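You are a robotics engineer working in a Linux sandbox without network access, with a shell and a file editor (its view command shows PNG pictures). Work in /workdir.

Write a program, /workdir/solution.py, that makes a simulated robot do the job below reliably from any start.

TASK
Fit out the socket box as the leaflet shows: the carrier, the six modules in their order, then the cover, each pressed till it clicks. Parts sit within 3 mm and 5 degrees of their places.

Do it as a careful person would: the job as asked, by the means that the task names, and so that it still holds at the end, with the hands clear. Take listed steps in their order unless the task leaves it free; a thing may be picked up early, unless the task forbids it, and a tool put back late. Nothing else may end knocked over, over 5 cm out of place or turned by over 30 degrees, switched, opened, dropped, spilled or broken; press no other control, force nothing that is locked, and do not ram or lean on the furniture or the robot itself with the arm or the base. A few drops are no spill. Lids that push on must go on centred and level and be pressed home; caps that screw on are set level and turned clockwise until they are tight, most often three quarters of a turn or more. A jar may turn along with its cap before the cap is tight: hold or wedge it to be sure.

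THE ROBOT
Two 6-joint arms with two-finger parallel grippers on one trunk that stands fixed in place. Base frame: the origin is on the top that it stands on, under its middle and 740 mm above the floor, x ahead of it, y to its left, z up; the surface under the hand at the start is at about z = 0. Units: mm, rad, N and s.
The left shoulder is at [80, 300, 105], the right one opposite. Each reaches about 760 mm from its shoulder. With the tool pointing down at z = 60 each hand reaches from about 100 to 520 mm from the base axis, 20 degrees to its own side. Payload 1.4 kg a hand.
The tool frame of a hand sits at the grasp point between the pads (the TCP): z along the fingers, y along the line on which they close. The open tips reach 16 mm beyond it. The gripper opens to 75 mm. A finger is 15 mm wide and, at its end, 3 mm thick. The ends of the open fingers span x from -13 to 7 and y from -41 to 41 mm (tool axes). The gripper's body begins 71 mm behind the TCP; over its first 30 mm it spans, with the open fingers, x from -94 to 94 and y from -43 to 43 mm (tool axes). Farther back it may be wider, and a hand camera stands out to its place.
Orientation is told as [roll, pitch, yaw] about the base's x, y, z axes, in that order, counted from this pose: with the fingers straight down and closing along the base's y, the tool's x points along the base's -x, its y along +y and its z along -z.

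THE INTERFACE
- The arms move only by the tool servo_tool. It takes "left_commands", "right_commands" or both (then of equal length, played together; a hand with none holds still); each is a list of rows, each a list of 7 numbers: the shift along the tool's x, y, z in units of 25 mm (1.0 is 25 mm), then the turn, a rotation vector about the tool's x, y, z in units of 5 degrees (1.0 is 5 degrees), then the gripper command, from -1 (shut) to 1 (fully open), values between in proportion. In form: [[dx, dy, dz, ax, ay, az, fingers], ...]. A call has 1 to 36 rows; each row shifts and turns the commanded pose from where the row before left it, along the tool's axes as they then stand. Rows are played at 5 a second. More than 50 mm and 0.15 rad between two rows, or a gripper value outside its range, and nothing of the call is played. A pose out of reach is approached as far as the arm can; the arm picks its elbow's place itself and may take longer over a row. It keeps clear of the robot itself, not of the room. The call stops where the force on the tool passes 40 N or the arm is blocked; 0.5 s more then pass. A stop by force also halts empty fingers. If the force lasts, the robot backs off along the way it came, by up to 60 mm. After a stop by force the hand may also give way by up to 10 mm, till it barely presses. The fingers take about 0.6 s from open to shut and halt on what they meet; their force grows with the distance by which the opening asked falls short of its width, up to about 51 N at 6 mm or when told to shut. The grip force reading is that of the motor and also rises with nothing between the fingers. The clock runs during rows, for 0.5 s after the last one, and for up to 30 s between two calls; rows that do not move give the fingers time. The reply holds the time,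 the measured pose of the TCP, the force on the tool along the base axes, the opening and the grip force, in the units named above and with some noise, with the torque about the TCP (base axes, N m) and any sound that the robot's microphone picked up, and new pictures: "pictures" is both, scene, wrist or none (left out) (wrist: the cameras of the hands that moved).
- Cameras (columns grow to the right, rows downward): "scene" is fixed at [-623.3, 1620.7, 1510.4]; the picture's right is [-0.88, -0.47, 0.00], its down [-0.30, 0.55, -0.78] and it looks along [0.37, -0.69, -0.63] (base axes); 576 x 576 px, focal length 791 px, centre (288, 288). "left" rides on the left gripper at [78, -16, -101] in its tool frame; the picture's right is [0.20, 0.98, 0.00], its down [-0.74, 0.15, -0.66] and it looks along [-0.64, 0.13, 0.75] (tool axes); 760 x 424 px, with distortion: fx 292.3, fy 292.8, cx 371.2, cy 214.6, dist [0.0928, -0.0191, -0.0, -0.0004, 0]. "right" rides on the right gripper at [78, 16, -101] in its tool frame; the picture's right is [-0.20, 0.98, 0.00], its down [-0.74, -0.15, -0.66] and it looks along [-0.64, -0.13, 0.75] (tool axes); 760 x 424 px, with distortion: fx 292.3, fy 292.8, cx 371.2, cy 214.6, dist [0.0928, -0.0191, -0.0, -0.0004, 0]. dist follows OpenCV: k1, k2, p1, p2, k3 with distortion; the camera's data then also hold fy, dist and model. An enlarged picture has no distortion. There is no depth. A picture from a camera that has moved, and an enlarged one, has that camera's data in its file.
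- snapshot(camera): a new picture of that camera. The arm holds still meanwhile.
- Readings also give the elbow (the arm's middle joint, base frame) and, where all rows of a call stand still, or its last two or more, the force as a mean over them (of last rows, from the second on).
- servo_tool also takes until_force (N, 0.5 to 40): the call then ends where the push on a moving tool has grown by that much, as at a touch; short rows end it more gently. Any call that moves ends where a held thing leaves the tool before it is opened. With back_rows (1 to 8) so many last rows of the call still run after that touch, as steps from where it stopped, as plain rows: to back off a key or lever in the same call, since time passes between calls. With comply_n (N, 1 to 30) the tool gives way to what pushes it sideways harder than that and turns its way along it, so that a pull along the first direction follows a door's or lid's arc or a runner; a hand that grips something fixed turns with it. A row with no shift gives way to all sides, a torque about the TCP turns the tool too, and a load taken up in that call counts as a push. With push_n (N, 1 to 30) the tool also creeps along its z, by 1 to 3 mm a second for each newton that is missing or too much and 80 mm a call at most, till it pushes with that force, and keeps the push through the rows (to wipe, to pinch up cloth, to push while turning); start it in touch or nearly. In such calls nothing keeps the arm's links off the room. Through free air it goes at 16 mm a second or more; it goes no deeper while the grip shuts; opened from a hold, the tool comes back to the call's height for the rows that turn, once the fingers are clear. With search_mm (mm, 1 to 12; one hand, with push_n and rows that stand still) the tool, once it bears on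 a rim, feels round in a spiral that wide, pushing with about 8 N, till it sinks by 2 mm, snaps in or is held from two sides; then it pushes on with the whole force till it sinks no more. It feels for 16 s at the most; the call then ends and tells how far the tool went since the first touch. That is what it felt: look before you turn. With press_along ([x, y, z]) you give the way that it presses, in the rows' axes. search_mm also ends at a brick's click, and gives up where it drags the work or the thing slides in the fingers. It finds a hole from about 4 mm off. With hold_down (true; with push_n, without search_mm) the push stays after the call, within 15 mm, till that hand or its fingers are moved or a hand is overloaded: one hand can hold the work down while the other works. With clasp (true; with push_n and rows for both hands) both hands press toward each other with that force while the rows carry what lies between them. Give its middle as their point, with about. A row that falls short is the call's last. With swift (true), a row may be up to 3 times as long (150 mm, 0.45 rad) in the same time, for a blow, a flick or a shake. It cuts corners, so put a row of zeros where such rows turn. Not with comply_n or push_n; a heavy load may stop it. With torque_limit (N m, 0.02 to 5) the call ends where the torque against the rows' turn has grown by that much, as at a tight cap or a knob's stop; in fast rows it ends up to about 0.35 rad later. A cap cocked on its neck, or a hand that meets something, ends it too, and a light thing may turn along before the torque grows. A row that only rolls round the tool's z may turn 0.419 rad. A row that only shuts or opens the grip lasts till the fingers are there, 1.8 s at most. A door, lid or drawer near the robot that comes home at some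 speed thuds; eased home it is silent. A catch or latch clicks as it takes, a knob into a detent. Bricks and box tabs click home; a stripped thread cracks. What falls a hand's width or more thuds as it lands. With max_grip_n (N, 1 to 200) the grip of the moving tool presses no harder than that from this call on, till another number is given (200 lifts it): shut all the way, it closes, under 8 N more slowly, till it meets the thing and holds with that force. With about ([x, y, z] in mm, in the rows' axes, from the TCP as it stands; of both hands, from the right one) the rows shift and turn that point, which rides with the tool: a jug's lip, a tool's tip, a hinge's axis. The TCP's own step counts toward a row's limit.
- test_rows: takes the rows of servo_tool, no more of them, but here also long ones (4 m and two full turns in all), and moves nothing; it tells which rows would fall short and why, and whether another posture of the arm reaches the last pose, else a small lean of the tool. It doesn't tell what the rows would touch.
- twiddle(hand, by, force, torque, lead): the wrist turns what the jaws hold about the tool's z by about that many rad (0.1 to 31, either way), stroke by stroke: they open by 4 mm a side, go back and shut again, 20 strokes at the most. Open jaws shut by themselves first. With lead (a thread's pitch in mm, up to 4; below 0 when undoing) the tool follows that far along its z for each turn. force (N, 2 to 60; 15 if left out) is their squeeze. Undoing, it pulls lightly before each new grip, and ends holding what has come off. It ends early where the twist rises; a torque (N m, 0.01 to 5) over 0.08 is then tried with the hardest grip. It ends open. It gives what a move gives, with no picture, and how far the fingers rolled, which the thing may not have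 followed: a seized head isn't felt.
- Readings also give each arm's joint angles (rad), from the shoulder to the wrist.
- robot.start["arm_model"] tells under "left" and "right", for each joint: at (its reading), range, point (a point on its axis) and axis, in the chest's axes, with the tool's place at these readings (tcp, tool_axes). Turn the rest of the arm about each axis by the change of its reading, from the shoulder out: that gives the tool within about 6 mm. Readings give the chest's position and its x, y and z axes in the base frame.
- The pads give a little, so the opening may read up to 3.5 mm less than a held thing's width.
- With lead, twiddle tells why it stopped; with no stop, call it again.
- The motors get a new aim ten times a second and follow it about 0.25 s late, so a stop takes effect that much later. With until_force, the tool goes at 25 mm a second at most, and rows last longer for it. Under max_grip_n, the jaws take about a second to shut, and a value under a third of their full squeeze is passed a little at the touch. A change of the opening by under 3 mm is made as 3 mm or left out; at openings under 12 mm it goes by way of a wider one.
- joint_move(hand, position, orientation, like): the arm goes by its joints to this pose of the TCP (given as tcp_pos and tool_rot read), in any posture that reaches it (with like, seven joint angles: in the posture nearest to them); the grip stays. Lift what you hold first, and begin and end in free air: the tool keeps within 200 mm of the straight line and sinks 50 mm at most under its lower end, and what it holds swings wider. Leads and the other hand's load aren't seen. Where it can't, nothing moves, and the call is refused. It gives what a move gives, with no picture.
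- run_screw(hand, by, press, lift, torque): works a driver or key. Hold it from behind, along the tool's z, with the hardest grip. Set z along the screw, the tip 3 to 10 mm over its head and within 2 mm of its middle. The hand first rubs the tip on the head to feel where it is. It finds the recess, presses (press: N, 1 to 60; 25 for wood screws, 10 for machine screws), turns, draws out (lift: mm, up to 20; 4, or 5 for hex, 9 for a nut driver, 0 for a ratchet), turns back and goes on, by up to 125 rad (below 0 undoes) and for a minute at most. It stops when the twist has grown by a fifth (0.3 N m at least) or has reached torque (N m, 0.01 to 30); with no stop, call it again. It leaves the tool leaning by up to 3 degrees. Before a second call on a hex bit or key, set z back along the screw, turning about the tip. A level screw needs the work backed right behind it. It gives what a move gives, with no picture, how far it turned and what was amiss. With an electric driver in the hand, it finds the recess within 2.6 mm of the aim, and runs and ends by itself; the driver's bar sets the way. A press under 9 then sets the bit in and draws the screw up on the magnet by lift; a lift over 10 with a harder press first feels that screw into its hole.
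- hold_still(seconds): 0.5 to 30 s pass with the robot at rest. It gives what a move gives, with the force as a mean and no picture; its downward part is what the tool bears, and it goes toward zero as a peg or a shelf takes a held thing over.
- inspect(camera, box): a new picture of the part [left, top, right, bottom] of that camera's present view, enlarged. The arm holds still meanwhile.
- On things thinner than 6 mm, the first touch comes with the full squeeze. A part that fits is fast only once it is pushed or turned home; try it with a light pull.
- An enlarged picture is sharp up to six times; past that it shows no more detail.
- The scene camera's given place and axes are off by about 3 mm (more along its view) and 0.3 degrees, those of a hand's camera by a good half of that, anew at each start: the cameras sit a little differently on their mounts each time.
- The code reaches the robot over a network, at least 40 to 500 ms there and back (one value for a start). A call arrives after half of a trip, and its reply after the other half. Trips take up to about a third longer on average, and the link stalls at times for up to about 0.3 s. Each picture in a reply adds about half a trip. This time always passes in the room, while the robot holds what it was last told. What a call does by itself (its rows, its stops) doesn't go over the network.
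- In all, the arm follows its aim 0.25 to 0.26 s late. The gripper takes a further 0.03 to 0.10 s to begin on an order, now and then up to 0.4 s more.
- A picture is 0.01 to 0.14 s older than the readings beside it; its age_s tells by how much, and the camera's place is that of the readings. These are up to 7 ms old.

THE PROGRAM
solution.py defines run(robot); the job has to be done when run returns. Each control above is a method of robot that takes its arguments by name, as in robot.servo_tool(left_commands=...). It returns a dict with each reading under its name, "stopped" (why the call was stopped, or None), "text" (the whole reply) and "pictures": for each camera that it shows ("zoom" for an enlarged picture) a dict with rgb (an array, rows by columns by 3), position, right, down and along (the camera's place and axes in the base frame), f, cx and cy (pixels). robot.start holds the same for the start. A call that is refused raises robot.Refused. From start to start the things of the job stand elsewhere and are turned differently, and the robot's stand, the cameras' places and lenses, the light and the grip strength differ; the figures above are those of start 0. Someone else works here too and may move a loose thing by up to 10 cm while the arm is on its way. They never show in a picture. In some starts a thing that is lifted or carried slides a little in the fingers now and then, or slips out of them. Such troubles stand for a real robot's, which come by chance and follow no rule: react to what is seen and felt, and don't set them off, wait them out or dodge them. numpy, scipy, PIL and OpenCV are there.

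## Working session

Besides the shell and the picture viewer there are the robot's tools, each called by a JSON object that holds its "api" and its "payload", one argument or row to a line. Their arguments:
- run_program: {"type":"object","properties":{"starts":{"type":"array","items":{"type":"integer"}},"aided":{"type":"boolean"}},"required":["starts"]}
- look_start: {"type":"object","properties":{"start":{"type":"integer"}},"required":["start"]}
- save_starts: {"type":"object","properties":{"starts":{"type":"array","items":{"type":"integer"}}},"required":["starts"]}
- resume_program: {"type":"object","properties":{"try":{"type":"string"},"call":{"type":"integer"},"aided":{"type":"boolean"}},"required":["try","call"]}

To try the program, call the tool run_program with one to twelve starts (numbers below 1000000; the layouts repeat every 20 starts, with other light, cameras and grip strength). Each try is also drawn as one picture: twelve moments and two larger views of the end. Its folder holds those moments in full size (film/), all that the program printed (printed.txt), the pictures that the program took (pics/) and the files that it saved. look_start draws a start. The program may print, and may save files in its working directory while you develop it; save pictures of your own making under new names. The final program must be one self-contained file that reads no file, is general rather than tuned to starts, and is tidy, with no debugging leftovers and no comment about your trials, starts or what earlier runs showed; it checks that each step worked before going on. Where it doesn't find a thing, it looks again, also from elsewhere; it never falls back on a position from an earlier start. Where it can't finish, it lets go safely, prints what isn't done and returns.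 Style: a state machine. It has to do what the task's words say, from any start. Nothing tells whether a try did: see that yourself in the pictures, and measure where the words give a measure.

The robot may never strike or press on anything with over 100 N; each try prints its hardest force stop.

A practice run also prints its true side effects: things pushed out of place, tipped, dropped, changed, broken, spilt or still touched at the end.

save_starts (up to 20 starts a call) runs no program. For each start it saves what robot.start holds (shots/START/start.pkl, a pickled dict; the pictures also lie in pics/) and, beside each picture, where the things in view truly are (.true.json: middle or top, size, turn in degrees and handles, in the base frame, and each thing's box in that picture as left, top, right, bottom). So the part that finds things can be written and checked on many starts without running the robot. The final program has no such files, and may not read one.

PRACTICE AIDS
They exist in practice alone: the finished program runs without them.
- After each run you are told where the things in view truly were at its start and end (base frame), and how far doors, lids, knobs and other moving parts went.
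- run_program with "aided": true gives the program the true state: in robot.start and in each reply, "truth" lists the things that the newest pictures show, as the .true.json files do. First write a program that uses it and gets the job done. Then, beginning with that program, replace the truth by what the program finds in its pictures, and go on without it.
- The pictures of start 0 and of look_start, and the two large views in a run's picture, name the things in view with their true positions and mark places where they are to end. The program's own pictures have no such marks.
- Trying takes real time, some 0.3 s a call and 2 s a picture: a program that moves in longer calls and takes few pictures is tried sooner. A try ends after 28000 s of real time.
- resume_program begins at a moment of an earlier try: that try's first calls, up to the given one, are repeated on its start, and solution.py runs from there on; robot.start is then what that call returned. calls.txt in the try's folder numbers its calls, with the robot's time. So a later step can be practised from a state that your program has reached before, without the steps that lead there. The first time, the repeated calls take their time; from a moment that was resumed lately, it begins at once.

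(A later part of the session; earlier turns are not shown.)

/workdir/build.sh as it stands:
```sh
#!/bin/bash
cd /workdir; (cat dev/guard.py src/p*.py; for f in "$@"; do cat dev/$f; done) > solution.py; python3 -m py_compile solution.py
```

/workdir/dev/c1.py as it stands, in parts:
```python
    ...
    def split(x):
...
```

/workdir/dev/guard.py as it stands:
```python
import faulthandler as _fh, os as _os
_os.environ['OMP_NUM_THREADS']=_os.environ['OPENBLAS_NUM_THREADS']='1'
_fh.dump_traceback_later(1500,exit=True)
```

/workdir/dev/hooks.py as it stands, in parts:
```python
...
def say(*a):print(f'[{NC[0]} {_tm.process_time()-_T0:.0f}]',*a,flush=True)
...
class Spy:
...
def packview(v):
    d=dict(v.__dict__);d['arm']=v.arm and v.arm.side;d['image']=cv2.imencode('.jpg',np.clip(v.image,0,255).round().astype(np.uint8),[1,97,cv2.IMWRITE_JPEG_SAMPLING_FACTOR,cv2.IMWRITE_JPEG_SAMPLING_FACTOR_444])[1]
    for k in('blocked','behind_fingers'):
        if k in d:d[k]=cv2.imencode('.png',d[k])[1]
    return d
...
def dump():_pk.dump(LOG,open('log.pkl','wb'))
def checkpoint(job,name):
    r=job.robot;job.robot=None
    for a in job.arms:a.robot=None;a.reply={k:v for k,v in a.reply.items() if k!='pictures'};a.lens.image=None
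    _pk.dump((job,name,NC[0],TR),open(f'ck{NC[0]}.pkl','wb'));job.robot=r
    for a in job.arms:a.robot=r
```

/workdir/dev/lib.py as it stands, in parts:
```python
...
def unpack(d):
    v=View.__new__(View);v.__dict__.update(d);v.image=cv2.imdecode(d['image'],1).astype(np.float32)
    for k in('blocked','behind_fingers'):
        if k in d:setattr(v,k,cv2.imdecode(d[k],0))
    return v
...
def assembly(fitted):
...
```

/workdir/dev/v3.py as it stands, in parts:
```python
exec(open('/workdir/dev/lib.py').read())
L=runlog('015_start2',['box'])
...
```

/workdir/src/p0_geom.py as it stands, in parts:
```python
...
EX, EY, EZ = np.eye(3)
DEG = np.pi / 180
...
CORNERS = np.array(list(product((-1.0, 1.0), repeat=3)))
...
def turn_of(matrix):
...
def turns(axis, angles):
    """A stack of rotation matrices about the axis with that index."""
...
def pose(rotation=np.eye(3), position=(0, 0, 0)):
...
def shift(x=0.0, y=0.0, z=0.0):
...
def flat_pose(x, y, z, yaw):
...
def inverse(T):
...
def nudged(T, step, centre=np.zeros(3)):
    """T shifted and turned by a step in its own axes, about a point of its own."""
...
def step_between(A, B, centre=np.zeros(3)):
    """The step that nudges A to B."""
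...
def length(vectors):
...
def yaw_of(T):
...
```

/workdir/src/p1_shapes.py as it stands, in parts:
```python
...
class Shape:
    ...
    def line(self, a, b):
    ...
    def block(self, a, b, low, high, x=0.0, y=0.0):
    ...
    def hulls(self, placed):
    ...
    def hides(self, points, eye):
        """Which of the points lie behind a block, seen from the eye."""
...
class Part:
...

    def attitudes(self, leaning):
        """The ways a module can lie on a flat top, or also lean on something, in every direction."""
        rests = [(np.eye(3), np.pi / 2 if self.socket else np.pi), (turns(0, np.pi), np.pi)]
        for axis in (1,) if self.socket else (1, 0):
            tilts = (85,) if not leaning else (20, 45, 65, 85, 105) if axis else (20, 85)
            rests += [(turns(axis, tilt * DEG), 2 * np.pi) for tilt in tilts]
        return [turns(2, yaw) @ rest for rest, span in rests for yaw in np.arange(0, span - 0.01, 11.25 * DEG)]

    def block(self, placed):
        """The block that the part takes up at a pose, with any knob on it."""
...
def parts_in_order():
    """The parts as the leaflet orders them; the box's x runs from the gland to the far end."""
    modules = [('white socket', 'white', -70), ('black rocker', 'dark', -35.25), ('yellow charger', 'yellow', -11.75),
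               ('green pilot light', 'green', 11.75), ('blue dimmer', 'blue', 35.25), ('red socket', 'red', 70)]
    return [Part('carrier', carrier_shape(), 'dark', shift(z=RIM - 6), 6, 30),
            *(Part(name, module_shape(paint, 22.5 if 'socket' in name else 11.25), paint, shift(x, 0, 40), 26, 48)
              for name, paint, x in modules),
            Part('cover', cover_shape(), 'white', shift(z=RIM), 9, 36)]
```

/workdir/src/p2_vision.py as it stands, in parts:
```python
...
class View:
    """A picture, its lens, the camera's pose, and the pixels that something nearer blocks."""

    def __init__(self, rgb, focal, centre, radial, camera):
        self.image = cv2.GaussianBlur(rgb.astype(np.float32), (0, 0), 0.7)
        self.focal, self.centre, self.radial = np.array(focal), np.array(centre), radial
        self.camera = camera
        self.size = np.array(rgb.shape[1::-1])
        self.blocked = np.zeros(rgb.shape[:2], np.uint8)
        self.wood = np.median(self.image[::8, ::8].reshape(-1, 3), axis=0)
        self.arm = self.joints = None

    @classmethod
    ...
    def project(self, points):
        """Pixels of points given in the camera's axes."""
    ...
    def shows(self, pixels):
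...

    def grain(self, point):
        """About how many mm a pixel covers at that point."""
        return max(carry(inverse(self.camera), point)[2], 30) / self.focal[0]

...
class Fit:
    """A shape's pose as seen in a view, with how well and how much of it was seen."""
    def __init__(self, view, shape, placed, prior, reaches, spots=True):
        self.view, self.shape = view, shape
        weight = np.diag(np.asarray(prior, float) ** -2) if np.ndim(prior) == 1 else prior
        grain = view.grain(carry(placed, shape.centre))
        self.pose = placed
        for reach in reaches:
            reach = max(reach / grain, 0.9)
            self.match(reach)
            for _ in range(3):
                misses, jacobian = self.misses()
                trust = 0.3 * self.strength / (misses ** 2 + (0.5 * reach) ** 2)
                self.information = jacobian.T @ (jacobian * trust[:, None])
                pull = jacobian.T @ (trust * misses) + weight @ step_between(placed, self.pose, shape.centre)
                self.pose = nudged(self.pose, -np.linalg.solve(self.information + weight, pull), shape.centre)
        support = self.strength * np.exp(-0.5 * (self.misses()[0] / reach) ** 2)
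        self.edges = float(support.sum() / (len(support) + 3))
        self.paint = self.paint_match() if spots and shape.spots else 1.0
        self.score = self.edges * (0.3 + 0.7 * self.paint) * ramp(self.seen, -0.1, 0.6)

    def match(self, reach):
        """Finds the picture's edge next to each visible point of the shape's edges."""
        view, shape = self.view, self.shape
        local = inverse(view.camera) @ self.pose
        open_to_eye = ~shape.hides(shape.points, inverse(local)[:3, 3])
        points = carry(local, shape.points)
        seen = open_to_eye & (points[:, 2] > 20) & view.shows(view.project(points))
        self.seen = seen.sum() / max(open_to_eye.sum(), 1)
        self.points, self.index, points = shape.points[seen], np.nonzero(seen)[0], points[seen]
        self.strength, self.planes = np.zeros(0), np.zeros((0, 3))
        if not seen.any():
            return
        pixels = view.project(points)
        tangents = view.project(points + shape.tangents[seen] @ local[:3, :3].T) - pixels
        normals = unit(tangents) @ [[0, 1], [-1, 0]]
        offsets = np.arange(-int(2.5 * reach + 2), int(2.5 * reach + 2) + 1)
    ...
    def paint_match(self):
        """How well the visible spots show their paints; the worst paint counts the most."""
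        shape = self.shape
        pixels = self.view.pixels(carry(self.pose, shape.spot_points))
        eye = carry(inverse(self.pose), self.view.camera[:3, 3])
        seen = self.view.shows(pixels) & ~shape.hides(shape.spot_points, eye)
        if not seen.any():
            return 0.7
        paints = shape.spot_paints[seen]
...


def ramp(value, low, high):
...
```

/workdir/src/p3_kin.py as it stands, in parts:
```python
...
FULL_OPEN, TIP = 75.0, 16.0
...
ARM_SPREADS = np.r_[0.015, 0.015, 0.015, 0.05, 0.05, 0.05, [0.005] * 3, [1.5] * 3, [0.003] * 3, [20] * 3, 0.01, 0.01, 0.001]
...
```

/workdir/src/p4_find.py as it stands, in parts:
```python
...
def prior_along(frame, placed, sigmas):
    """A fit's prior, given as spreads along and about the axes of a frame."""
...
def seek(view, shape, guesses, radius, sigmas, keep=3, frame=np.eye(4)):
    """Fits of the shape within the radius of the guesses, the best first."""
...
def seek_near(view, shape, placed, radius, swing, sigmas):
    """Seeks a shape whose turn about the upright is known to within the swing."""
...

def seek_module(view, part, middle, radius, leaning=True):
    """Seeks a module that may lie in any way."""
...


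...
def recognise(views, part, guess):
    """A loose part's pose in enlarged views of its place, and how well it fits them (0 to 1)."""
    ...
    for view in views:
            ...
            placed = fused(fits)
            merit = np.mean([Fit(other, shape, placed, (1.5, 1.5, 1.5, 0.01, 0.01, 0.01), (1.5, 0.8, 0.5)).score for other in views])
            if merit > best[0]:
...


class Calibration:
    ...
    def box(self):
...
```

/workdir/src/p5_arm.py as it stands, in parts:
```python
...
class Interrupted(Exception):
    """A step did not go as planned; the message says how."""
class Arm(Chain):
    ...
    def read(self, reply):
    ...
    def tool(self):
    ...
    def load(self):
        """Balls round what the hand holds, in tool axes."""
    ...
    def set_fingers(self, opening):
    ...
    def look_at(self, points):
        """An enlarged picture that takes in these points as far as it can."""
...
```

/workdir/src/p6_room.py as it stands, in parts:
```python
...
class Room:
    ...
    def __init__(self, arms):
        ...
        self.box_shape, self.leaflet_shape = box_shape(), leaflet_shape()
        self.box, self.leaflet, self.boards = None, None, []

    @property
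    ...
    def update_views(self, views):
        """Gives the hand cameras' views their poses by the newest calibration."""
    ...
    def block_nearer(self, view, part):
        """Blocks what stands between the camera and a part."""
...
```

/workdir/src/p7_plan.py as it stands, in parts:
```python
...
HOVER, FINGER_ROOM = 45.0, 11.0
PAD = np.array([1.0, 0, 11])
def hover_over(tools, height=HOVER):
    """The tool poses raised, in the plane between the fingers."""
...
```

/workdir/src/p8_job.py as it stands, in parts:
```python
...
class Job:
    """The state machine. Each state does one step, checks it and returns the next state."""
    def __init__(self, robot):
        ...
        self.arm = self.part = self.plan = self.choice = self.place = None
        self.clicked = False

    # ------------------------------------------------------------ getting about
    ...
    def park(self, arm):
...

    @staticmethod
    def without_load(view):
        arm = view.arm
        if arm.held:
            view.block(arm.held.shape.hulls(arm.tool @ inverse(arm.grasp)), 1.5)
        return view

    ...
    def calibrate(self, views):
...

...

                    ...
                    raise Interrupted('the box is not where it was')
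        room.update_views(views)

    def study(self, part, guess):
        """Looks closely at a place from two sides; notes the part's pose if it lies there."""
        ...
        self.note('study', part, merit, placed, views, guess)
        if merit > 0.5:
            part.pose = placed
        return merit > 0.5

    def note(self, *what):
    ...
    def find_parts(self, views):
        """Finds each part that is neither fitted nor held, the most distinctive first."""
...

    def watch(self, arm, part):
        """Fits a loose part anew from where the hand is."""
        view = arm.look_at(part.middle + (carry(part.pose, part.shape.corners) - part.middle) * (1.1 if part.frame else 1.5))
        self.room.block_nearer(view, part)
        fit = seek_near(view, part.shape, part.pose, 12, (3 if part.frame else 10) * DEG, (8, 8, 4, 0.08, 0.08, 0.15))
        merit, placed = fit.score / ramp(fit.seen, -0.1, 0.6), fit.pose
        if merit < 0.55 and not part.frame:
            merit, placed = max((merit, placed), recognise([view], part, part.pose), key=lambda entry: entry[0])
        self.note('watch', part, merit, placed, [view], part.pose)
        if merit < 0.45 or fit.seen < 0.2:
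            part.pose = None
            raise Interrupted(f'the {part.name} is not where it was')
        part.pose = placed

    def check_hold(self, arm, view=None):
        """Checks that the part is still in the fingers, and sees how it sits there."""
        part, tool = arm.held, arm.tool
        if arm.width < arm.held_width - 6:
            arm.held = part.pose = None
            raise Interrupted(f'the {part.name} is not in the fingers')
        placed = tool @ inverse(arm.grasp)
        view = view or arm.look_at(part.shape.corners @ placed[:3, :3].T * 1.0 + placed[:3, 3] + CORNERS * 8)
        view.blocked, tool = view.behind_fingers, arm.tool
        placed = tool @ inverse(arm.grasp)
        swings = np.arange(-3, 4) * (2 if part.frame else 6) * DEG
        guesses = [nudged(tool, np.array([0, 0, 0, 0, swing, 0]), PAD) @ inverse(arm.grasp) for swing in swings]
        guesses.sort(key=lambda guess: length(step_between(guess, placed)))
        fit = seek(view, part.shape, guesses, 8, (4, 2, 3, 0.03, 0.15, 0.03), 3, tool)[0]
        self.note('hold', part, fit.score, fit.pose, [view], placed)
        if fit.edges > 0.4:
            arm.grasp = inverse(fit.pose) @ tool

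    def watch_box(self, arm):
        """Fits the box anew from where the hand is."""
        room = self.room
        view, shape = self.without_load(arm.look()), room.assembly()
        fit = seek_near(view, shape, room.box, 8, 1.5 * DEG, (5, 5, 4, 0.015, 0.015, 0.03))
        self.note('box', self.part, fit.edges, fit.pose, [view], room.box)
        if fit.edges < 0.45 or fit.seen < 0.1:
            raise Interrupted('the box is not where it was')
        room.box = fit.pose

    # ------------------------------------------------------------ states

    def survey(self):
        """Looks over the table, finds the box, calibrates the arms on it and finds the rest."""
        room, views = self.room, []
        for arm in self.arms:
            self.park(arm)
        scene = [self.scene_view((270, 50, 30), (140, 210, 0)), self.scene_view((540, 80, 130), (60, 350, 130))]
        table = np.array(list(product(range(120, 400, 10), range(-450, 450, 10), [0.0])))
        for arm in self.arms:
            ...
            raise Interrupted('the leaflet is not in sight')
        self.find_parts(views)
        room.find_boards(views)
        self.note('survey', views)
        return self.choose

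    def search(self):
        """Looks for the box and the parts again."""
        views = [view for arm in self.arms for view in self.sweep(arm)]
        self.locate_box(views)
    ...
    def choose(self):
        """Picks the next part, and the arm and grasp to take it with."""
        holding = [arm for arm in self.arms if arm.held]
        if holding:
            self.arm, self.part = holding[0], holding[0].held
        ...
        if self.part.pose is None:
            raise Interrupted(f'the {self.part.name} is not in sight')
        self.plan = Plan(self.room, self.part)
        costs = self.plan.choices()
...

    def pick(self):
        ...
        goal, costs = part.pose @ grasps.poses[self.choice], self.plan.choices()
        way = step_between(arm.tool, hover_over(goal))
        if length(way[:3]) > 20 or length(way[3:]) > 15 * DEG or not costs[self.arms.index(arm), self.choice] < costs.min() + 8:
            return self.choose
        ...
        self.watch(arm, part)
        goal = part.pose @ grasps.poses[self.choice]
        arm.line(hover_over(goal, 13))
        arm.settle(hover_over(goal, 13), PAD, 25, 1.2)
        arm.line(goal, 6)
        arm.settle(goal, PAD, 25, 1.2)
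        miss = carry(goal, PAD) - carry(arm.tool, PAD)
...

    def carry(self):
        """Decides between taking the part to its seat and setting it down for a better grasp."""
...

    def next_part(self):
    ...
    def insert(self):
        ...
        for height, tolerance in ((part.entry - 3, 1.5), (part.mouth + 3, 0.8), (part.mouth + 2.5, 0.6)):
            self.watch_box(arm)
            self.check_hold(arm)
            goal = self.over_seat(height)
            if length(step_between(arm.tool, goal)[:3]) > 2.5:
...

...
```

```bash
cd /workdir && python3 - <<'E'
def sub(f,a,b,n=1):
    s=open(f).read();assert s.count(a)>=1,(f,a);open(f,'w').write(s.replace(a,b) if n==0 else s.replace(a,b,n))
f='src/p2_vision.py'
sub(f,"""        self.arm = self.joints = None
""","""        self.arm = self.joints = self.behind_fingers = None
        self.screens = []
""")
sub(f,'''"""A picture, its lens, the camera's pose, and the pixels that something nearer blocks."""''','''"""A picture, its lens, the camera's pose, the pixels that are blocked and the shapes that may screen others."""''')
sub(f,"""    def grain(self, point):""",'''    def screened(self, placed, points):
        """Which points of a thing at that pose lie behind one of the screens."""
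        hidden = np.zeros(len(points), bool)
        for shape, at in self.screens:
            hidden |= shape.hides(carry(inverse(at) @ placed, points), carry(inverse(at), self.camera[:3, 3]))
        return hidden

    def grain(self, point):''')
sub(f,"""        seen = open_to_eye & (points[:, 2] > 20) & view.shows(view.project(points))
""","""        seen = open_to_eye & (points[:, 2] > 20) & view.shows(view.project(points)) & ~view.screened(self.pose, shape.points)
""")
sub(f,"""        seen = self.view.shows(pixels) & ~shape.hides(shape.spot_points, eye)
""","""        seen = self.view.shows(pixels) & ~shape.hides(shape.spot_points, eye) & ~self.view.screened(self.pose, shape.spot_points)
""")
sub(f,"""        self.score = self.edges * (0.3 + 0.7 * self.paint) * ramp(self.seen, -0.1, 0.6)""","""        self.merit = self.edges * (0.3 + 0.7 * self.paint)
        self.score = self.merit * ramp(self.seen, -0.1, 0.6)""")
f='src/p4_find.py'
sub(f,'''def seek_module(''','''def track(view, shape, placed, radius, swing, sigmas):
    """Fits a shape that is likely still where it was, or else not far off."""
    steady = Fit(view, shape, placed, prior_along(np.eye(4), placed, sigmas), (3, 2, 1.3, 0.8, 0.5))
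    moved = seek_near(view, shape, placed, radius, swing, sigmas)
    return moved if moved.merit > steady.merit + 0.06 else steady


def seek_module(''')
sub(f,"(1.5, 1.5, 1.5, 0.01, 0.01, 0.01), (1.5, 0.8, 0.5))","(1.5, 1.5, 1.5, 0.01, 0.01, 0.01), (2, 1.3, 0.8, 0.6))")
f='src/p1_shapes.py'
sub(f,'''    def attitudes(self''','''    def twin_near(self, placed, other):
        """Of the poses in which the part's outline is the same, the one nearest to the other."""
        twins = placed @ pose(turns(2, np.arange(0, 360, 90 if self.socket else 180) * DEG))
        return twins[length(turn_of(inverse(other) @ twins)).argmin()]

    def attitudes(self''')
sub(f,"shift(x, 0, 40), 26, 48)","shift(x, 0, 41), 25, 47)")
sub('dev/lib.py',"v=View.__new__(View);","v=View.__new__(View);v.screens=[];")
E
cat > /tmp/edit.py <<'E'
s=open('/workdir/src/p8_job.py').read()
a=s.index('    def watch(self, arm, part):');b=s.index('    # ------------------------------------------------------------ states')
s=s[:a]+'''    def watch(self, arm, part):
        """Fits a loose part anew from where the hand is."""
        view = arm.look_at(part.middle + (carry(part.pose, part.shape.corners) - part.middle) * (1.1 if part.frame else 1.5))
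        self.room.block_nearer(view, part)
        view.screens = [(self.room.assembly(), self.room.box)]
        fit = track(view, part.shape, part.pose, 12, (3 if part.frame else 10) * DEG, (8, 8, 3, 0.05, 0.05, 0.15))
        merit, placed = fit.merit, fit.pose
        if merit < 0.5 and not part.frame:
            merit, placed = max((merit, placed), recognise([view], part, part.pose), key=lambda entry: entry[0])
        self.note('watch', part, merit, placed, [view], part.pose)
        if merit < 0.42 or fit.seen < 0.15:
            part.pose = None
            raise Interrupted(f'the {part.name} is not where it was')
        part.pose = part.twin_near(placed, part.pose)

    def check_hold(self, arm):
        """Checks that the part is still in the fingers, and sees how it sits there."""
        part = arm.held
        if arm.width < arm.held_width - 6:
            raise Interrupted(f'the {part.name} is not in the fingers')
        view = arm.look_at(carry(arm.tool @ inverse(arm.grasp), part.shape.corners + CORNERS * 8))
        view.blocked, view.screens, tool = view.behind_fingers, [(self.room.assembly(), self.room.box)], arm.tool
        placed, sigmas = tool @ inverse(arm.grasp), (4, 2, 3, 0.03, 0.15, 0.03)
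        fit = Fit(view, part.shape, placed, prior_along(tool, placed, sigmas), (3, 2, 1.3, 0.8, 0.5))
        for step, count in ((2 if part.frame else 6, 3), (3 if part.frame else 8, 11)):
            swings = sorted(np.arange(-count, count + 1) * step * DEG, key=abs)
            guesses = [nudged(tool, np.r_[0, 0, 0, swing * EY], PAD) @ inverse(arm.grasp) for swing in swings]
            slid = seek(view, part.shape, guesses, 3 * count, sigmas, 3, tool)[0]
            fit = slid if slid.merit > fit.merit + 0.04 else fit
            if fit.merit > 0.5:
                break
        self.note('hold', part, fit.merit, fit.pose, [view], placed)
        if fit.edges > 0.4:
            arm.grasp = inverse(fit.pose) @ tool

    def watch_box(self, arm, covered=None):
        """Fits the box anew from where the hand is."""
        room, shape = self.room, self.room.assembly()
        view = self.without_load(arm.look_at(carry(room.box, shape.corners)))
        if covered:
            view.block(covered.shape.hulls(covered.pose), 2)
        fit = track(view, shape, flat_pose(*room.box[:2, 3], room.box_height, yaw_of(room.box)), 8, 1.5 * DEG,
                    (2, 2, 1.5, 0.002, 0.002, 0.01))
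        self.note('box', self.part, fit.edges, fit.pose, [view], room.box)
        if fit.edges < 0.48 or fit.seen < 0.08:
            room.box_lost = True
            raise Interrupted('the box is not where it was')
        room.box = fit.pose

'''+s[b:]
s=s.replace("""        room.update_views(views)
""","""        room.update_views(views)
        room.box_height = room.box[2, 3]
""")
s=s.replace("""        if merit > 0.5:
            part.pose = placed
        return merit > 0.5""","""        if merit > 0.42:
            part.pose = placed
        return merit > 0.42""")
s=s.replace("""        room, views = self.room, []
        for arm in self.arms:
            self.park(arm)
""","""        room, views = self.room, []
        for arm in self.arms:
            arm.calibration = np.zeros(len(ARM_SPREADS))
            self.park(arm)
""")
s=s.replace("""        self.note('survey', views)
""","""        self.note('survey', views)
        self.surveyed = True
""")
s=s.replace("        self.clicked = False\n","        self.clicked = self.surveyed = False\n",1)
s=s.replace("""        holding = [arm for arm in self.arms if arm.held]
""","""        if self.room.box_lost:
            return self.seek_box
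        holding = [arm for arm in self.arms if arm.held]
""")
s=s.replace("""            raise Interrupted(f'the {self.part.name} is not in sight')
""","""            return self.search
""")
s=s.replace("""        self.find_parts(views)
        return self.choose
""","""        self.find_parts(views)
        if self.next_part().pose is None:
            raise Interrupted(f'the {self.next_part().name} is not in sight')
        return self.choose

    def seek_box(self):
        return self.choose
""")
s=s.replace("""        goal = part.pose @ grasps.poses[self.choice]
        arm.line(hover_over(goal, 13))""","""        goal = part.pose @ grasps.poses[self.choice]
        if not self.close_by(arm, hover_over(goal, 18), 8):
            arm.line(hover_over(arm.tool, 27))
            return self.choose
        arm.line(hover_over(goal, 13))""")
s=s.replace("""        way = step_between(arm.tool, hover_over(goal))
        if length(way[:3]) > 20 or length(way[3:]) > 15 * DEG or not costs""","""        if not self.close_by(arm, hover_over(goal), 20) or not costs""")
s=s.replace("""    def carry(self):""","""    @staticmethod
    def close_by(arm, goal, reach):
        way = step_between(arm.tool, goal)
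        return length(way[:3]) < reach and length(way[3:]) < reach * DEG

    def carry(self):""")
s=s.replace("""        self.watch_box(arm)
        part.pose = self.room.box @ part.seat
""","""        self.watch_box(arm, part)
        part.pose = self.room.box @ part.seat
""")
s+='''
    def recover(self):
        """Frees the hands after a setback."""
        for arm in self.arms:
            if arm.held and arm.width < arm.held_width - 6:
                arm.held.pose, arm.held = None, None
            if arm.held is None and arm.opening == 0 and arm.width > 5:
                arm.set_fingers(min(arm.width + FINGER_ROOM, FULL_OPEN))
            if arm.tool[2, 3] < 115:
                arm.line(hover_over(arm.tool, min(45, 125 - arm.tool[2, 3])))
        return self.choose if self.surveyed else self.survey
'''
open('/workdir/src/p8_job.py','w').write(s)
s=open('/workdir/src/p6_room.py').read()
s=s.replace("        self.box, self.leaflet, self.boards = None, None, []\n","        self.box, self.box_height, self.box_lost = None, 0, False\n        self.leaflet, self.boards = None, []\n")
open('/workdir/src/p6_room.py','w').write(s)
E
python3 /tmp/edit.py
python3 - <<'E'
s=open('/workdir/dev/hooks.py').read()
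a=s.index('def checkpoint')
s=s[:a]+'''def checkpoint(job,name):
    r=job.robot;job.robot=None
    for a in job.arms:a.robot=None;a.reply={k:v for k,v in a.reply.items() if k!='pictures'};a.lens.image=None
    _pk.dump((job,name,NC[0],TR,r.start['pictures']['scene']),open(f'ck{NC[0]}.pkl','wb'));job.robot=r
    for a in job.arms:a.robot=r
def restore(robot,path):
    job,name,NC[0],tr,scene=_pk.load(open(path,'rb'));TR.update(tr);job.robot=robot
    robot.start=dict(robot.start,pictures={'scene':scene})
    for a in job.arms:a.robot=robot
    return job,getattr(job,name)
def tr(job,part=None):
    job.robot.snapshot(camera=job.arm.side);t=TR[(part or job.part).name.split()[0]];b=TR['box']
    d=turns(2,-b['yaw']*DEG)@(np.array(t['centre'])-b['centre']);say('  TRUE',d[:2],t['foot_top_z'],'tilt',t['tilt'],'yaw',(t['yaw']-b['yaw']+90)%180-90,'box',b['centre'],b['yaw'])
def loop(job,state,stop,n=80,fails=4):
    try:
        for k in range(n):
            say('==',state.__name__,job.part.name if job.part and state.__name__ in('verify','press') else '')
            if job.surveyed:checkpoint(job,state.__name__)
            try:state=state()
            except Interrupted as e:
                say('INTERRUPTED',e);fails-=1;state=job.recover if fails>0 else None
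            if state is None or stop(job,state):break
    finally:dump()
'''
s=s.replace("d=dict(v.__dict__);","d=dict(v.__dict__);d['screens']=[];").replace("if k in d:d[k]","if d.get(k) is not None:d[k]")
open('/workdir/dev/hooks.py','w').write(s)
s=open('/workdir/dev/lib.py').read()
s=s.replace("if k in d:setattr","if d.get(k) is not None:setattr")
open('/workdir/dev/lib.py','w').write(s)
E
cat > dev/x3.py <<'E'
def run(robot):
    job=Job(Spy(robot));loop(job,job.survey,lambda job,state:job.room.parts[2].fitted)
E
./build.sh hooks.py x3.py
```

```text
(no output)
```

{"api": "run_program", "payload": {
  "starts": [2,0],
  "aided": true
}}

```text
start 2: the program crashed; ended at 299 s after 120 calls; force stops 0; side effects: none; picture: runs/016_start2/film.png
truly, at the start (base frame, mm): socket box middle [279.0, 11.0, 29.0], turned 176.0 degrees; carrier frame middle [225.0, 257.0, 16.0], turned 7.0 degrees; white power socket middle [387.0, -310.0, 28.0], turned 7.0 degrees; black rocker module middle [222.0, -180.0, 18.0], turned 165.0 degrees; yellow charger module middle [243.0, -358.0, 20.0], turned 164.0 degrees; green pilot light middle [316.0, -182.0, 20.0], turned -116.0 degrees; blue dimmer module middle [442.0, -196.0, 17.0], turned 0.0 degrees; red power socket middle [259.0, -279.0, 28.0], turned 61.0 degrees; cover frame middle [406.0, 422.0, 19.0], turned 54.0 degrees; socket module board middle [330.0, -270.0, 5.0], turned -90.0 degrees; socket cover board middle [325.0, 340.0, 5.0], turned -89.0 degrees; socket strip leaflet middle [570.0, 20.0, 133.0], turned -90.0 degrees
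truly, at the end (base frame, mm): socket box middle [279.0, 11.0, 29.0], turned 176.0 degrees; carrier frame middle [225.0, 257.0, 16.0], turned 7.0 degrees; white power socket middle [387.0, -310.0, 28.0], turned 7.0 degrees; black rocker module middle [222.0, -180.0, 18.0], turned 165.0 degrees; yellow charger module middle [243.0, -358.0, 20.0], turned 164.0 degrees; green pilot light middle [316.0, -182.0, 20.0], turned -116.0 degrees; blue dimmer module middle [442.0, -196.0, 17.0], turned 0.0 degrees; red power socket middle [259.0, -279.0, 28.0], turned 61.0 degrees; cover frame middle [406.0, 422.0, 19.0], turned 54.0 degrees; socket module board middle [330.0, -270.0, 5.0], turned -90.0 degrees; socket cover board middle [325.0, 340.0, 5.0], turned -89.0 degrees; socket strip leaflet middle [570.0, 20.0, 133.0], turned -90.0 degrees
[0 0] == survey 
[87 16] study cover 0.76  [0.8 1.9 1.3] tilt 0/0 yaw -1
[91 19] study carrier 0.76  [-1.1  2.   1. ] tilt 0/0 yaw -0
[98 20] study yellow 0.73  [-1.2  0.1  1.4] tilt 85/85 yaw -7
[103 22] study green 0.77  [-0.8  0.6  0.2] tilt 85/85 yaw -2
[107 24] study blue 0.66  [0.6 2.7 1.2] tilt 84/84 yaw -0
[111 25] study red 0.72  [-1.4  1.3  0.5] tilt 1/0 yaw -1
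[116 27] study white 0.71  [-1.2 -1.1  0.9] tilt 0/0 yaw -0
[120 29] study black 0.75  [ 0.3  4.7 -0.3] tilt 93/93 yaw -1
[120 34] box [0.7 2.5 1.1] yaw 0.2
[120 34] leaflet [ 3.8 -8.7  0. ] yaw -0.6
[120 34] coverboard [ 1.8  3.4 -0.5] yaw 179.9
[120 34] moduleboard [-2.1  0.8 -0.5] yaw -180.0
[120 34] missing []
[120 34] left [ 0.7  0.2 -0.5 -3.8 -1.9  2.4] [ 0.2  1.4 -0.8  0.1 -0.1 -0. ] [-16.4   1.3  -1.5   0.3  -0.6   0. ]
[120 34] right [-0.1 -0.1  0.3  1.2 -0.7 -7.9] [-1.4  1.3 -0.4  0.2 -0.1 -0. ] [ 7.1  6.6 -2.6 -0.4 -0.6 -0. ]
[120 34] == choose 
Traceback (most recent call last):
  File "solution.py", line 1950, in run
    job=Job(Spy(robot));loop(job,job.survey,lambda job,state:job.room.parts[2].fitted)
                        ~~~~^^^^^^^^^^^^^^^^^^^^^^^^^^^^^^^^^^^^^^^^^^^^^^^^^^^^^^^^^^
  File "solution.py", line 1943, in loop
    if job.surveyed:checkpoint(job,state.__name__)
                    ~~~~~~~~~~^^^^^^^^^^^^^^^^^^^^
  File "solution.py", line 1929, in checkpoint
    _pk.dump((job,name,NC[0],TR,r.start['pictures']['scene']),open(f'ck{NC[0]}.pkl','wb'));job.robot=r
    ~~~~~~~~^^^^^^^^^^^^^^^^^^^^^^^^^^^^^^^^^^^^^^^^^^^^^^^^^^^^^^^^^^^^^^^^^^^^^^^^^^^^^^
_pickle.PicklingError: Can't pickle <class '<run_path>.Job'>: import of module '<run_path>' failed

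start 0: the program crashed; ended at 315 s after 120 calls; force stops 0; side effects: none; picture: runs/016_start0/film.png
truly, at the start (base frame, mm): socket box middle [244.0, 71.0, 29.0], turned -44.0 degrees; carrier frame middle [175.0, 425.0, 16.0], turned -20.0 degrees; white power socket middle [302.0, -226.0, 28.0], turned 18.0 degrees; black rocker module middle [367.0, -287.0, 20.0], turned -16.0 degrees; yellow charger module middle [267.0, -337.0, 20.0], turned -159.0 degrees; green pilot light middle [383.0, -189.0, 20.0], turned 91.0 degrees; blue dimmer module middle [173.0, -153.0, 17.0], turned -180.0 degrees; red power socket middle [173.0, -259.0, 25.0], turned -178.0 degrees; cover frame middle [324.0, 377.0, 19.0], turned -94.0 degrees; socket module board middle [286.0, -246.0, 5.0], turned -90.0 degrees; socket cover board middle [272.0, 381.0, 5.0], turned -94.0 degrees; socket strip leaflet middle [518.0, 85.0, 133.0], turned -91.0 degrees
truly, at the end (base frame, mm): socket box middle [244.0, 71.0, 29.0], turned -44.0 degrees; carrier frame middle [175.0, 425.0, 16.0], turned -20.0 degrees; black rocker module middle [367.0, -287.0, 20.0], turned -16.0 degrees; yellow charger module middle [267.0, -337.0, 20.0], turned -159.0 degrees; green pilot light middle [383.0, -189.0, 20.0], turned 91.0 degrees; red power socket middle [173.0, -259.0, 25.0], turned -178.0 degrees; cover frame middle [324.0, 377.0, 19.0], turned -94.0 degrees; socket module board middle [286.0, -246.0, 5.0], turned -90.0 degrees; socket cover board middle [272.0, 381.0, 5.0], turned -94.0 degrees; socket strip leaflet middle [518.0, 85.0, 133.0], turned -91.0 degrees
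[0 0] == survey 
[87 17] study cover 0.66  [ 1.1  0.2 -1.6] tilt 0/0 yaw -0
[92 20] study carrier 0.70  [-0.7  0.5  0. ] tilt 0/0 yaw 1
[99 21] study yellow 0.66  [ 1.4 -3.3  0.7] tilt 86/85 yaw -6
[104 23] study green 0.75  [ 1.1 -1.1 -0.2] tilt 85/85 yaw -3
[108 25] study blue 0.73  [-1.3 -4.   0.3] tilt 76/76 yaw -0
[112 26] study red 0.74  [ 2.5 -2.5 -0.1] tilt 20/20 yaw 1
[116 28] study white 0.64  [ 1.  -4.5  0.3] tilt 1/0 yaw 0
[120 30] study black 0.76  [ 3.4 -3.7  0.2] tilt 86/85 yaw 1
[120 35] box [ 2.1 -0.9 -0.5] yaw 0.4
[120 35] leaflet [ 3.  -0.6  0. ] yaw 0.0
[120 35] coverboard [-35.    2.5  -0.5] yaw 179.9
[120 35] moduleboard [ 5.3 -3.2 -0.5] yaw -179.5
[120 35] missing []
[120 35] left [-0.2 -0.2  0.   0.6  0.9 -0.7] [ 1.  -0.7 -1.9  0.  -0.1  0. ] [ 3.5 -1.1 -2.7 -0.  -0.4 -0. ]
[120 35] right [-0.4  0.4  0.4  0.4  1.8  1.4] [ 1.4 -0.8  0.7  0.   0.   0. ] [ 6.1 -4.6 -0.8 -0.3 -1.  -0. ]
[120 35] == choose 
Traceback (most recent call last):
  File "solution.py", line 1950, in run
    job=Job(Spy(robot));loop(job,job.survey,lambda job,state:job.room.parts[2].fitted)
                        ~~~~^^^^^^^^^^^^^^^^^^^^^^^^^^^^^^^^^^^^^^^^^^^^^^^^^^^^^^^^^^
  File "solution.py", line 1943, in loop
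    if job.surveyed:checkpoint(job,state.__name__)
                    ~~~~~~~~~~^^^^^^^^^^^^^^^^^^^^
  File "solution.py", line 1929, in checkpoint
    _pk.dump((job,name,NC[0],TR,r.start['pictures']['scene']),open(f'ck{NC[0]}.pkl','wb'));job.robot=r
    ~~~~~~~~^^^^^^^^^^^^^^^^^^^^^^^^^^^^^^^^^^^^^^^^^^^^^^^^^^^^^^^^^^^^^^^^^^^^^^^^^^^^^^
_pickle.PicklingError: Can't pickle <class '<run_path>.Job'>: import of module '<run_path>' failed
```

```bash
cd /workdir && cat >> dev/hooks.py <<'E'
import sys as _sy,types as _ty
_m=_sy.modules['sol']=_ty.ModuleType('sol')
for _k,_v in list(globals().items()):
    if isinstance(_v,type) and _v.__module__=='<run_path>':_v.__module__='sol';setattr(_m,_k,_v)
E
cat >> dev/lib.py <<'E'
sys.modules['sol']=sys.modules['__main__']
def ck(run,n):return pickle.load(open(f'/workdir/runs/{run}/ck{n}.pkl','rb'))[0]
E
./build.sh hooks.py x3.py
```

```text
(no output)
```

{"api": "run_program", "payload": {
  "starts": [2,0],
  "aided": true
}}

```text
start 2: the program ran to its end; ended at 618 s after 308 calls; force stops 0; side effects: none; picture: runs/017_start2/film.png
truly, at the start (base frame, mm): socket box middle [279.0, 11.0, 29.0], turned 176.0 degrees; carrier frame middle [225.0, 257.0, 16.0], turned 7.0 degrees; white power socket middle [387.0, -310.0, 28.0], turned 7.0 degrees; black rocker module middle [222.0, -180.0, 18.0], turned 165.0 degrees; yellow charger module middle [243.0, -358.0, 20.0], turned 164.0 degrees; green pilot light middle [316.0, -182.0, 20.0], turned -116.0 degrees; blue dimmer module middle [442.0, -196.0, 17.0], turned 0.0 degrees; red power socket middle [259.0, -279.0, 28.0], turned 61.0 degrees; cover frame middle [406.0, 422.0, 19.0], turned 54.0 degrees; socket module board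 middle [330.0, -270.0, 5.0], turned -90.0 degrees; socket cover board middle [325.0, 340.0, 5.0], turned -89.0 degrees; socket strip leaflet middle [570.0, 20.0, 133.0], turned -90.0 degrees
truly, at the end (base frame, mm): socket box middle [279.0, 11.0, 29.0], turned 177.0 degrees; carrier frame middle [290.0, 11.0, 62.0], turned -4.0 degrees; white power socket middle [359.0, 6.0, 76.0], turned -4.0 degrees; black rocker module middle [324.0, 9.0, 80.0], turned 176.0 degrees; yellow charger module middle [243.0, -359.0, 20.0], turned 164.0 degrees; green pilot light middle [316.0, -182.0, 20.0], turned -116.0 degrees; blue dimmer module middle [442.0, -196.0, 17.0], turned 0.0 degrees; cover frame middle [406.0, 422.0, 19.0], turned 54.0 degrees; socket strip leaflet middle [570.0, 20.0, 133.0], turned -90.0 degrees; socket cover board middle [325.0, 340.0, 5.0], turned -89.0 degrees; socket module board middle [330.0, -270.0, 5.0], turned -90.0 degrees
ilt 96/93 yaw 11
[257 66] watch black 0.72 [ 1.   1.1  0.8  0.9 -3.7  1.3] [-0.7  2.3  0.6] tilt 92/93 yaw -4
[260 66] down [-0.3  0.3 -0. ]
[261 66] grip 44.1 44.5
[263 66] hold black 0.67 [ 0.2 -1.3  2.1 -0.6 -1.2 -1.1] inhand [-10.8   1.8  11.5] [  1.  -57.3  -0.4]
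[263 66] == carry 
[263 66] carry inf 12.566351565220657
[263 66] == set_down 
[265 66] hold black 0.64 [ 0.2  0.  -0.1  0.1 -0.7 -0.2] inhand [-10.9   1.8  11.6] [  1.2 -57.3  -0.3]
[271 66] watch black 0.65 [-0.2 -0.2 -1.7  0.2  0.3 -0.3] [-2.5  2.2  1.6] tilt 85/85 yaw -6
[271 66] == choose 
[271 67] CHOICE black rocker right cost 7.3 lean 40 tool tilt 45 seat inf
[271 67] == pick 
[274 67] watch black 0.84 [ 1.6  1.7 -0.3  0.7  0.2  1. ] [-0.9  1.5 -0. ] tilt 86/85 yaw 7
[277 68] watch black 0.81 [-0.4 -0.4 -0.  -0.2  0.  -0.2] [-1.3  1.8  0.3] tilt 86/85 yaw 5
[281 68] down [0.6 0.7 1. ]
[282 68] grip 44.1 44.5
[284 68] hold black 0.85 [ 2.3 -1.6  0.7 -0.  -2.5 -0.6] inhand [-4.8  1.5 23.5] [  0.7 -57.3   0. ]
[284 68] == carry 
[284 68] == insert 
[286 68] box black 0.58 [ 3.6 -1.2 -0.6 -0.1 -1.4  0.5] 
[287 68] hold black 0.86 [ 0.7 -0.1 -1.6  0.6 -3.2  0.1] inhand [-6.3  1.5 24.4] [-0.6 57.3 -0.5]
[289 68] over True [-0.6 -0.1 42.6  0.2 -0.5 -0. ] F [0.2, 1.1, -3.4] w 44.1
[290 68] box black 0.55 [ 0.5  0.5  0.5  0.2  1.3 -0.5] 
[291 69] hold black 0.89 [-1.2 -0.2 -0.5 -0.3  3.4  0. ] inhand [-5.8  1.3 25.6] [-0.5 57.3 -0.3]
[292 69] over True [ 0.3  0.5 27.5 -0.1 -0.1 -0.4] F [-0.2, -0.4, 2.1] w 44.1
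[293 69] box black 0.53 [ 0.4  0.2 -0.8 -0.   0.   0.2] 
[294 69] hold black 0.86 [ 0.  -0.3 -0.5 -0.8 -0.  -0.1] inhand [-6.1  1.  26. ] [-0.6 57.3  0.5]
[296 69] over True [ 0.5  0.2 27.4 -0.1 -0.3  0.1] F [-1.7, -5.8, -1.6] w 44.1
[297 69] lowered False [-6.8 -4.1 24.1 -1.9  3.9 -0.6] F [-2.4, -1.2, 8.7] w 44.1
[297 69] == press black rocker
[298 69] pushed 6 False [-6.2 -5.4 21.9 -2.1  3.7 -0.5] F [-3.3, -2.9, 15.2] w 44.1
[299 69] pushed 12 False [-5.8 -6.  20.3 -2.4  3.6 -0.5] F [-3.7, -2.7, 19.7] w 44.1
[300 69] pushed 18 False [-4.3 -4.1 13.9 -1.6  3.1 -0.5] F [-4.3, -2.4, 24.6] w 44.1
[301 69] pushed 24 False [-3.6 -4.5 11.8 -1.7  2.9 -0.3] F [-6.0, -3.9, 28.5] w 44.1
[302 69] pushed 30 False [-2.5 -5.  10.2 -1.7  2.6 -0.3] F [-6.5, -3.8, 36.4] w 44.1
[305 69] == verify black rocker
[306 69] box black 0.51 [-1.  -0.3  0.5 -0.  -0.   0.1] 
[307 69] watch black 0.71 [-1.7  2.9  2.5  0.3  2.4 -0.2] [  0.   -1.7 -17.6] tilt 2/35 yaw 0
[307 69] verify [-2.5  3.   2.6  0.3  2.4 -0.2]

start 0: the program ran to its end; ended at 595 s after 270 calls; force stops 0; side effects: none; picture: runs/017_start0/film.png
truly, at the start (base frame, mm): socket box middle [244.0, 71.0, 29.0], turned -44.0 degrees; carrier frame middle [175.0, 425.0, 16.0], turned -20.0 degrees; white power socket middle [302.0, -226.0, 28.0], turned 18.0 degrees; black rocker module middle [367.0, -287.0, 20.0], turned -16.0 degrees; yellow charger module middle [267.0, -337.0, 20.0], turned -159.0 degrees; green pilot light middle [383.0, -189.0, 20.0], turned 91.0 degrees; blue dimmer module middle [173.0, -153.0, 17.0], turned -180.0 degrees; red power socket middle [173.0, -259.0, 25.0], turned -178.0 degrees; cover frame middle [324.0, 377.0, 19.0], turned -94.0 degrees; socket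 module board middle [286.0, -246.0, 5.0], turned -90.0 degrees; socket cover board middle [272.0, 381.0, 5.0], turned -94.0 degrees; socket strip leaflet middle [518.0, 85.0, 133.0], turned -91.0 degrees
truly, at the end (base frame, mm): socket box middle [244.0, 71.0, 29.0], turned -44.0 degrees; carrier frame middle [244.0, 71.0, 59.0], turned 136.0 degrees; white power socket middle [193.0, 120.0, 61.0], turned -44.0 degrees; black rocker module middle [218.0, 96.0, 62.0], turned 136.0 degrees; yellow charger module middle [267.0, -337.0, 20.0], turned -159.0 degrees; blue dimmer module middle [173.0, -153.0, 17.0], turned -180.0 degrees; red power socket middle [173.0, -259.0, 25.0], turned -178.0 degrees; cover frame middle [324.0, 377.0, 19.0], turned -94.0 degrees; socket cover board middle [272.0, 381.0, 5.0], turned -94.0 degrees; socket strip leaflet middle [518.0, 85.0, 133.0], turned -91.0 degrees; socket module board middle [286.0, -246.0, 5.0], turned -90.0 degrees
17 46] watch black 0.80 [ 0.5 -2.1  0.4 -0.2  0.1 -0.3] [ 3.8 -2.3  0.2] tilt 86/85 yaw 5
[219 46] down [0.1 0.6 0.9]
[220 46] grip 44.1 44.5
[222 46] hold black 0.85 [-0.   0.7 -0.2 -0.  -1.2 -0.2] inhand [-5.4 -0.8 21.5] [ -0.  -57.3  -0.1]
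[222 46] == carry 
[222 46] carry inf 6.42592088776982
[222 46] == set_down 
[224 46] hold black 0.85 [-0.3  0.1 -1.8  0.3  2.4  0.1] inhand [-6.8 -0.9 22.7] [ -0.1 -57.3   0.2]
[230 47] watch black 0.65 [ 3.4 -1.4  1.5 -1.  -1.4 -0.1] [ 1.2 -3.3 -0.6] tilt 2/0 yaw -0
[230 47] == choose 
[230 47] CHOICE black rocker right cost 1.0 lean 10 tool tilt 9 seat 0.7041539796760082
[230 47] == pick 
[233 47] watch black 0.59 [-1.  -0.5 -1.6  0.1  1.8 -0.4] [ 0.2 -2.7 -2.2] tilt 1/0 yaw -0
[236 47] watch black 0.62 [ 0.  -0.1 -0.1 -0.   0.1  0. ] [ 0.1 -2.7 -2.4] tilt 1/0 yaw -0
[238 47] down [-1.   0.2  0.3]
[239 47] grip 43.9 44.5
[241 47] hold black 0.73 [-0.9 -0.1 -0.1  0.   0.1  0.1] inhand [ 0.3 -0.9 24.6] [-0.  57.3  0.2]
[241 47] == carry 
[241 47] == insert 
[243 47] box black 0.64 [-0.9  0.6  0.1 -0.  -0.  -0. ] 
[244 47] hold black 0.72 [ 0.2  0.  -0.4  0.2  0.3 -0.1] inhand [ 0.1 -0.9 25. ] [-0.1 57.3  0. ]
[245 47] over True [-0.  -0.4 45.1 -0.   0.2 -0.1] F [-1.1, -4.6, -1.5] w 43.9
[246 48] box black 0.63 [-0.3 -0.2 -0.3 -0.   0.   0.1] 
[247 48] hold black 0.73 [ 0.1 -0.1 -0.4  0.1  0.   0.3] inhand [-0.1 -1.  25.4] [ 0.1 57.3 -0. ]
[250 48] over True [-0.5  0.5 27.7  0.2  0.2 -0. ] F [3.1, 4.5, 1.8] w 43.9
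[251 48] box black 0.62 [ 0.2 -0.4  0.9  0.   0.  -0. ] 
[252 48] hold black 0.80 [-0.4  0.   0.1  0.2  0.9  0.1] inhand [ 0.3 -0.9 25.3] [ 0.2 57.3 -0.2]
[258 48] over True [ 0.2 -0.1 26.6  0.1  0.7 -0.1] F [0.6, 0.9, -2.4] w 43.9
[259 48] lowered False [-1.   0.1  6.4  0.1  0.5  0.1] F [3.5, 3.7, 9.2] w 43.9
[259 48] == press black rocker
[260 48] pushed 6 False [-0.2 -0.2  4.7  0.1  0.3  0.1] F [2.4, 1.9, 11.7] w 43.9
[261 48] TEXT None heard: snap
[261 48] pushed 12 False [ 0.1 -1.5 -3.3 -0.3  0.1  0.1] F [2.1, 0.8, 14.4] w 43.9
[262 48] pushed 18 False [ 0.2 -2.2 -4.3 -0.4 -0.   0.3] F [2.1, 0.5, 22.1] w 43.9
[263 48] pushed 24 False [ 0.6 -4.2 -7.1 -0.9 -0.2  0.3] F [-0.5, -1.9, 24.3] w 43.9
[264 48] pushed 30 False [  0.9  -5.4 -11.4  -1.5  -0.4   0.3] F [1.0, 0.0, 29.0] w 43.9
[267 48] == verify black rocker
[268 49] box black 0.64 [ 0.8  0.3  0.1  0.1  0.  -0.1] 
[269 49] watch black 0.82 [ 0.3 -0.5 -0.6 -0.7  0.9 -0.2] [ 1.3 -2.1 -2.1] tilt 1/1 yaw 0
[269 49] verify [ 0.  -0.7 -0.6 -0.7  0.9 -0.2]
```

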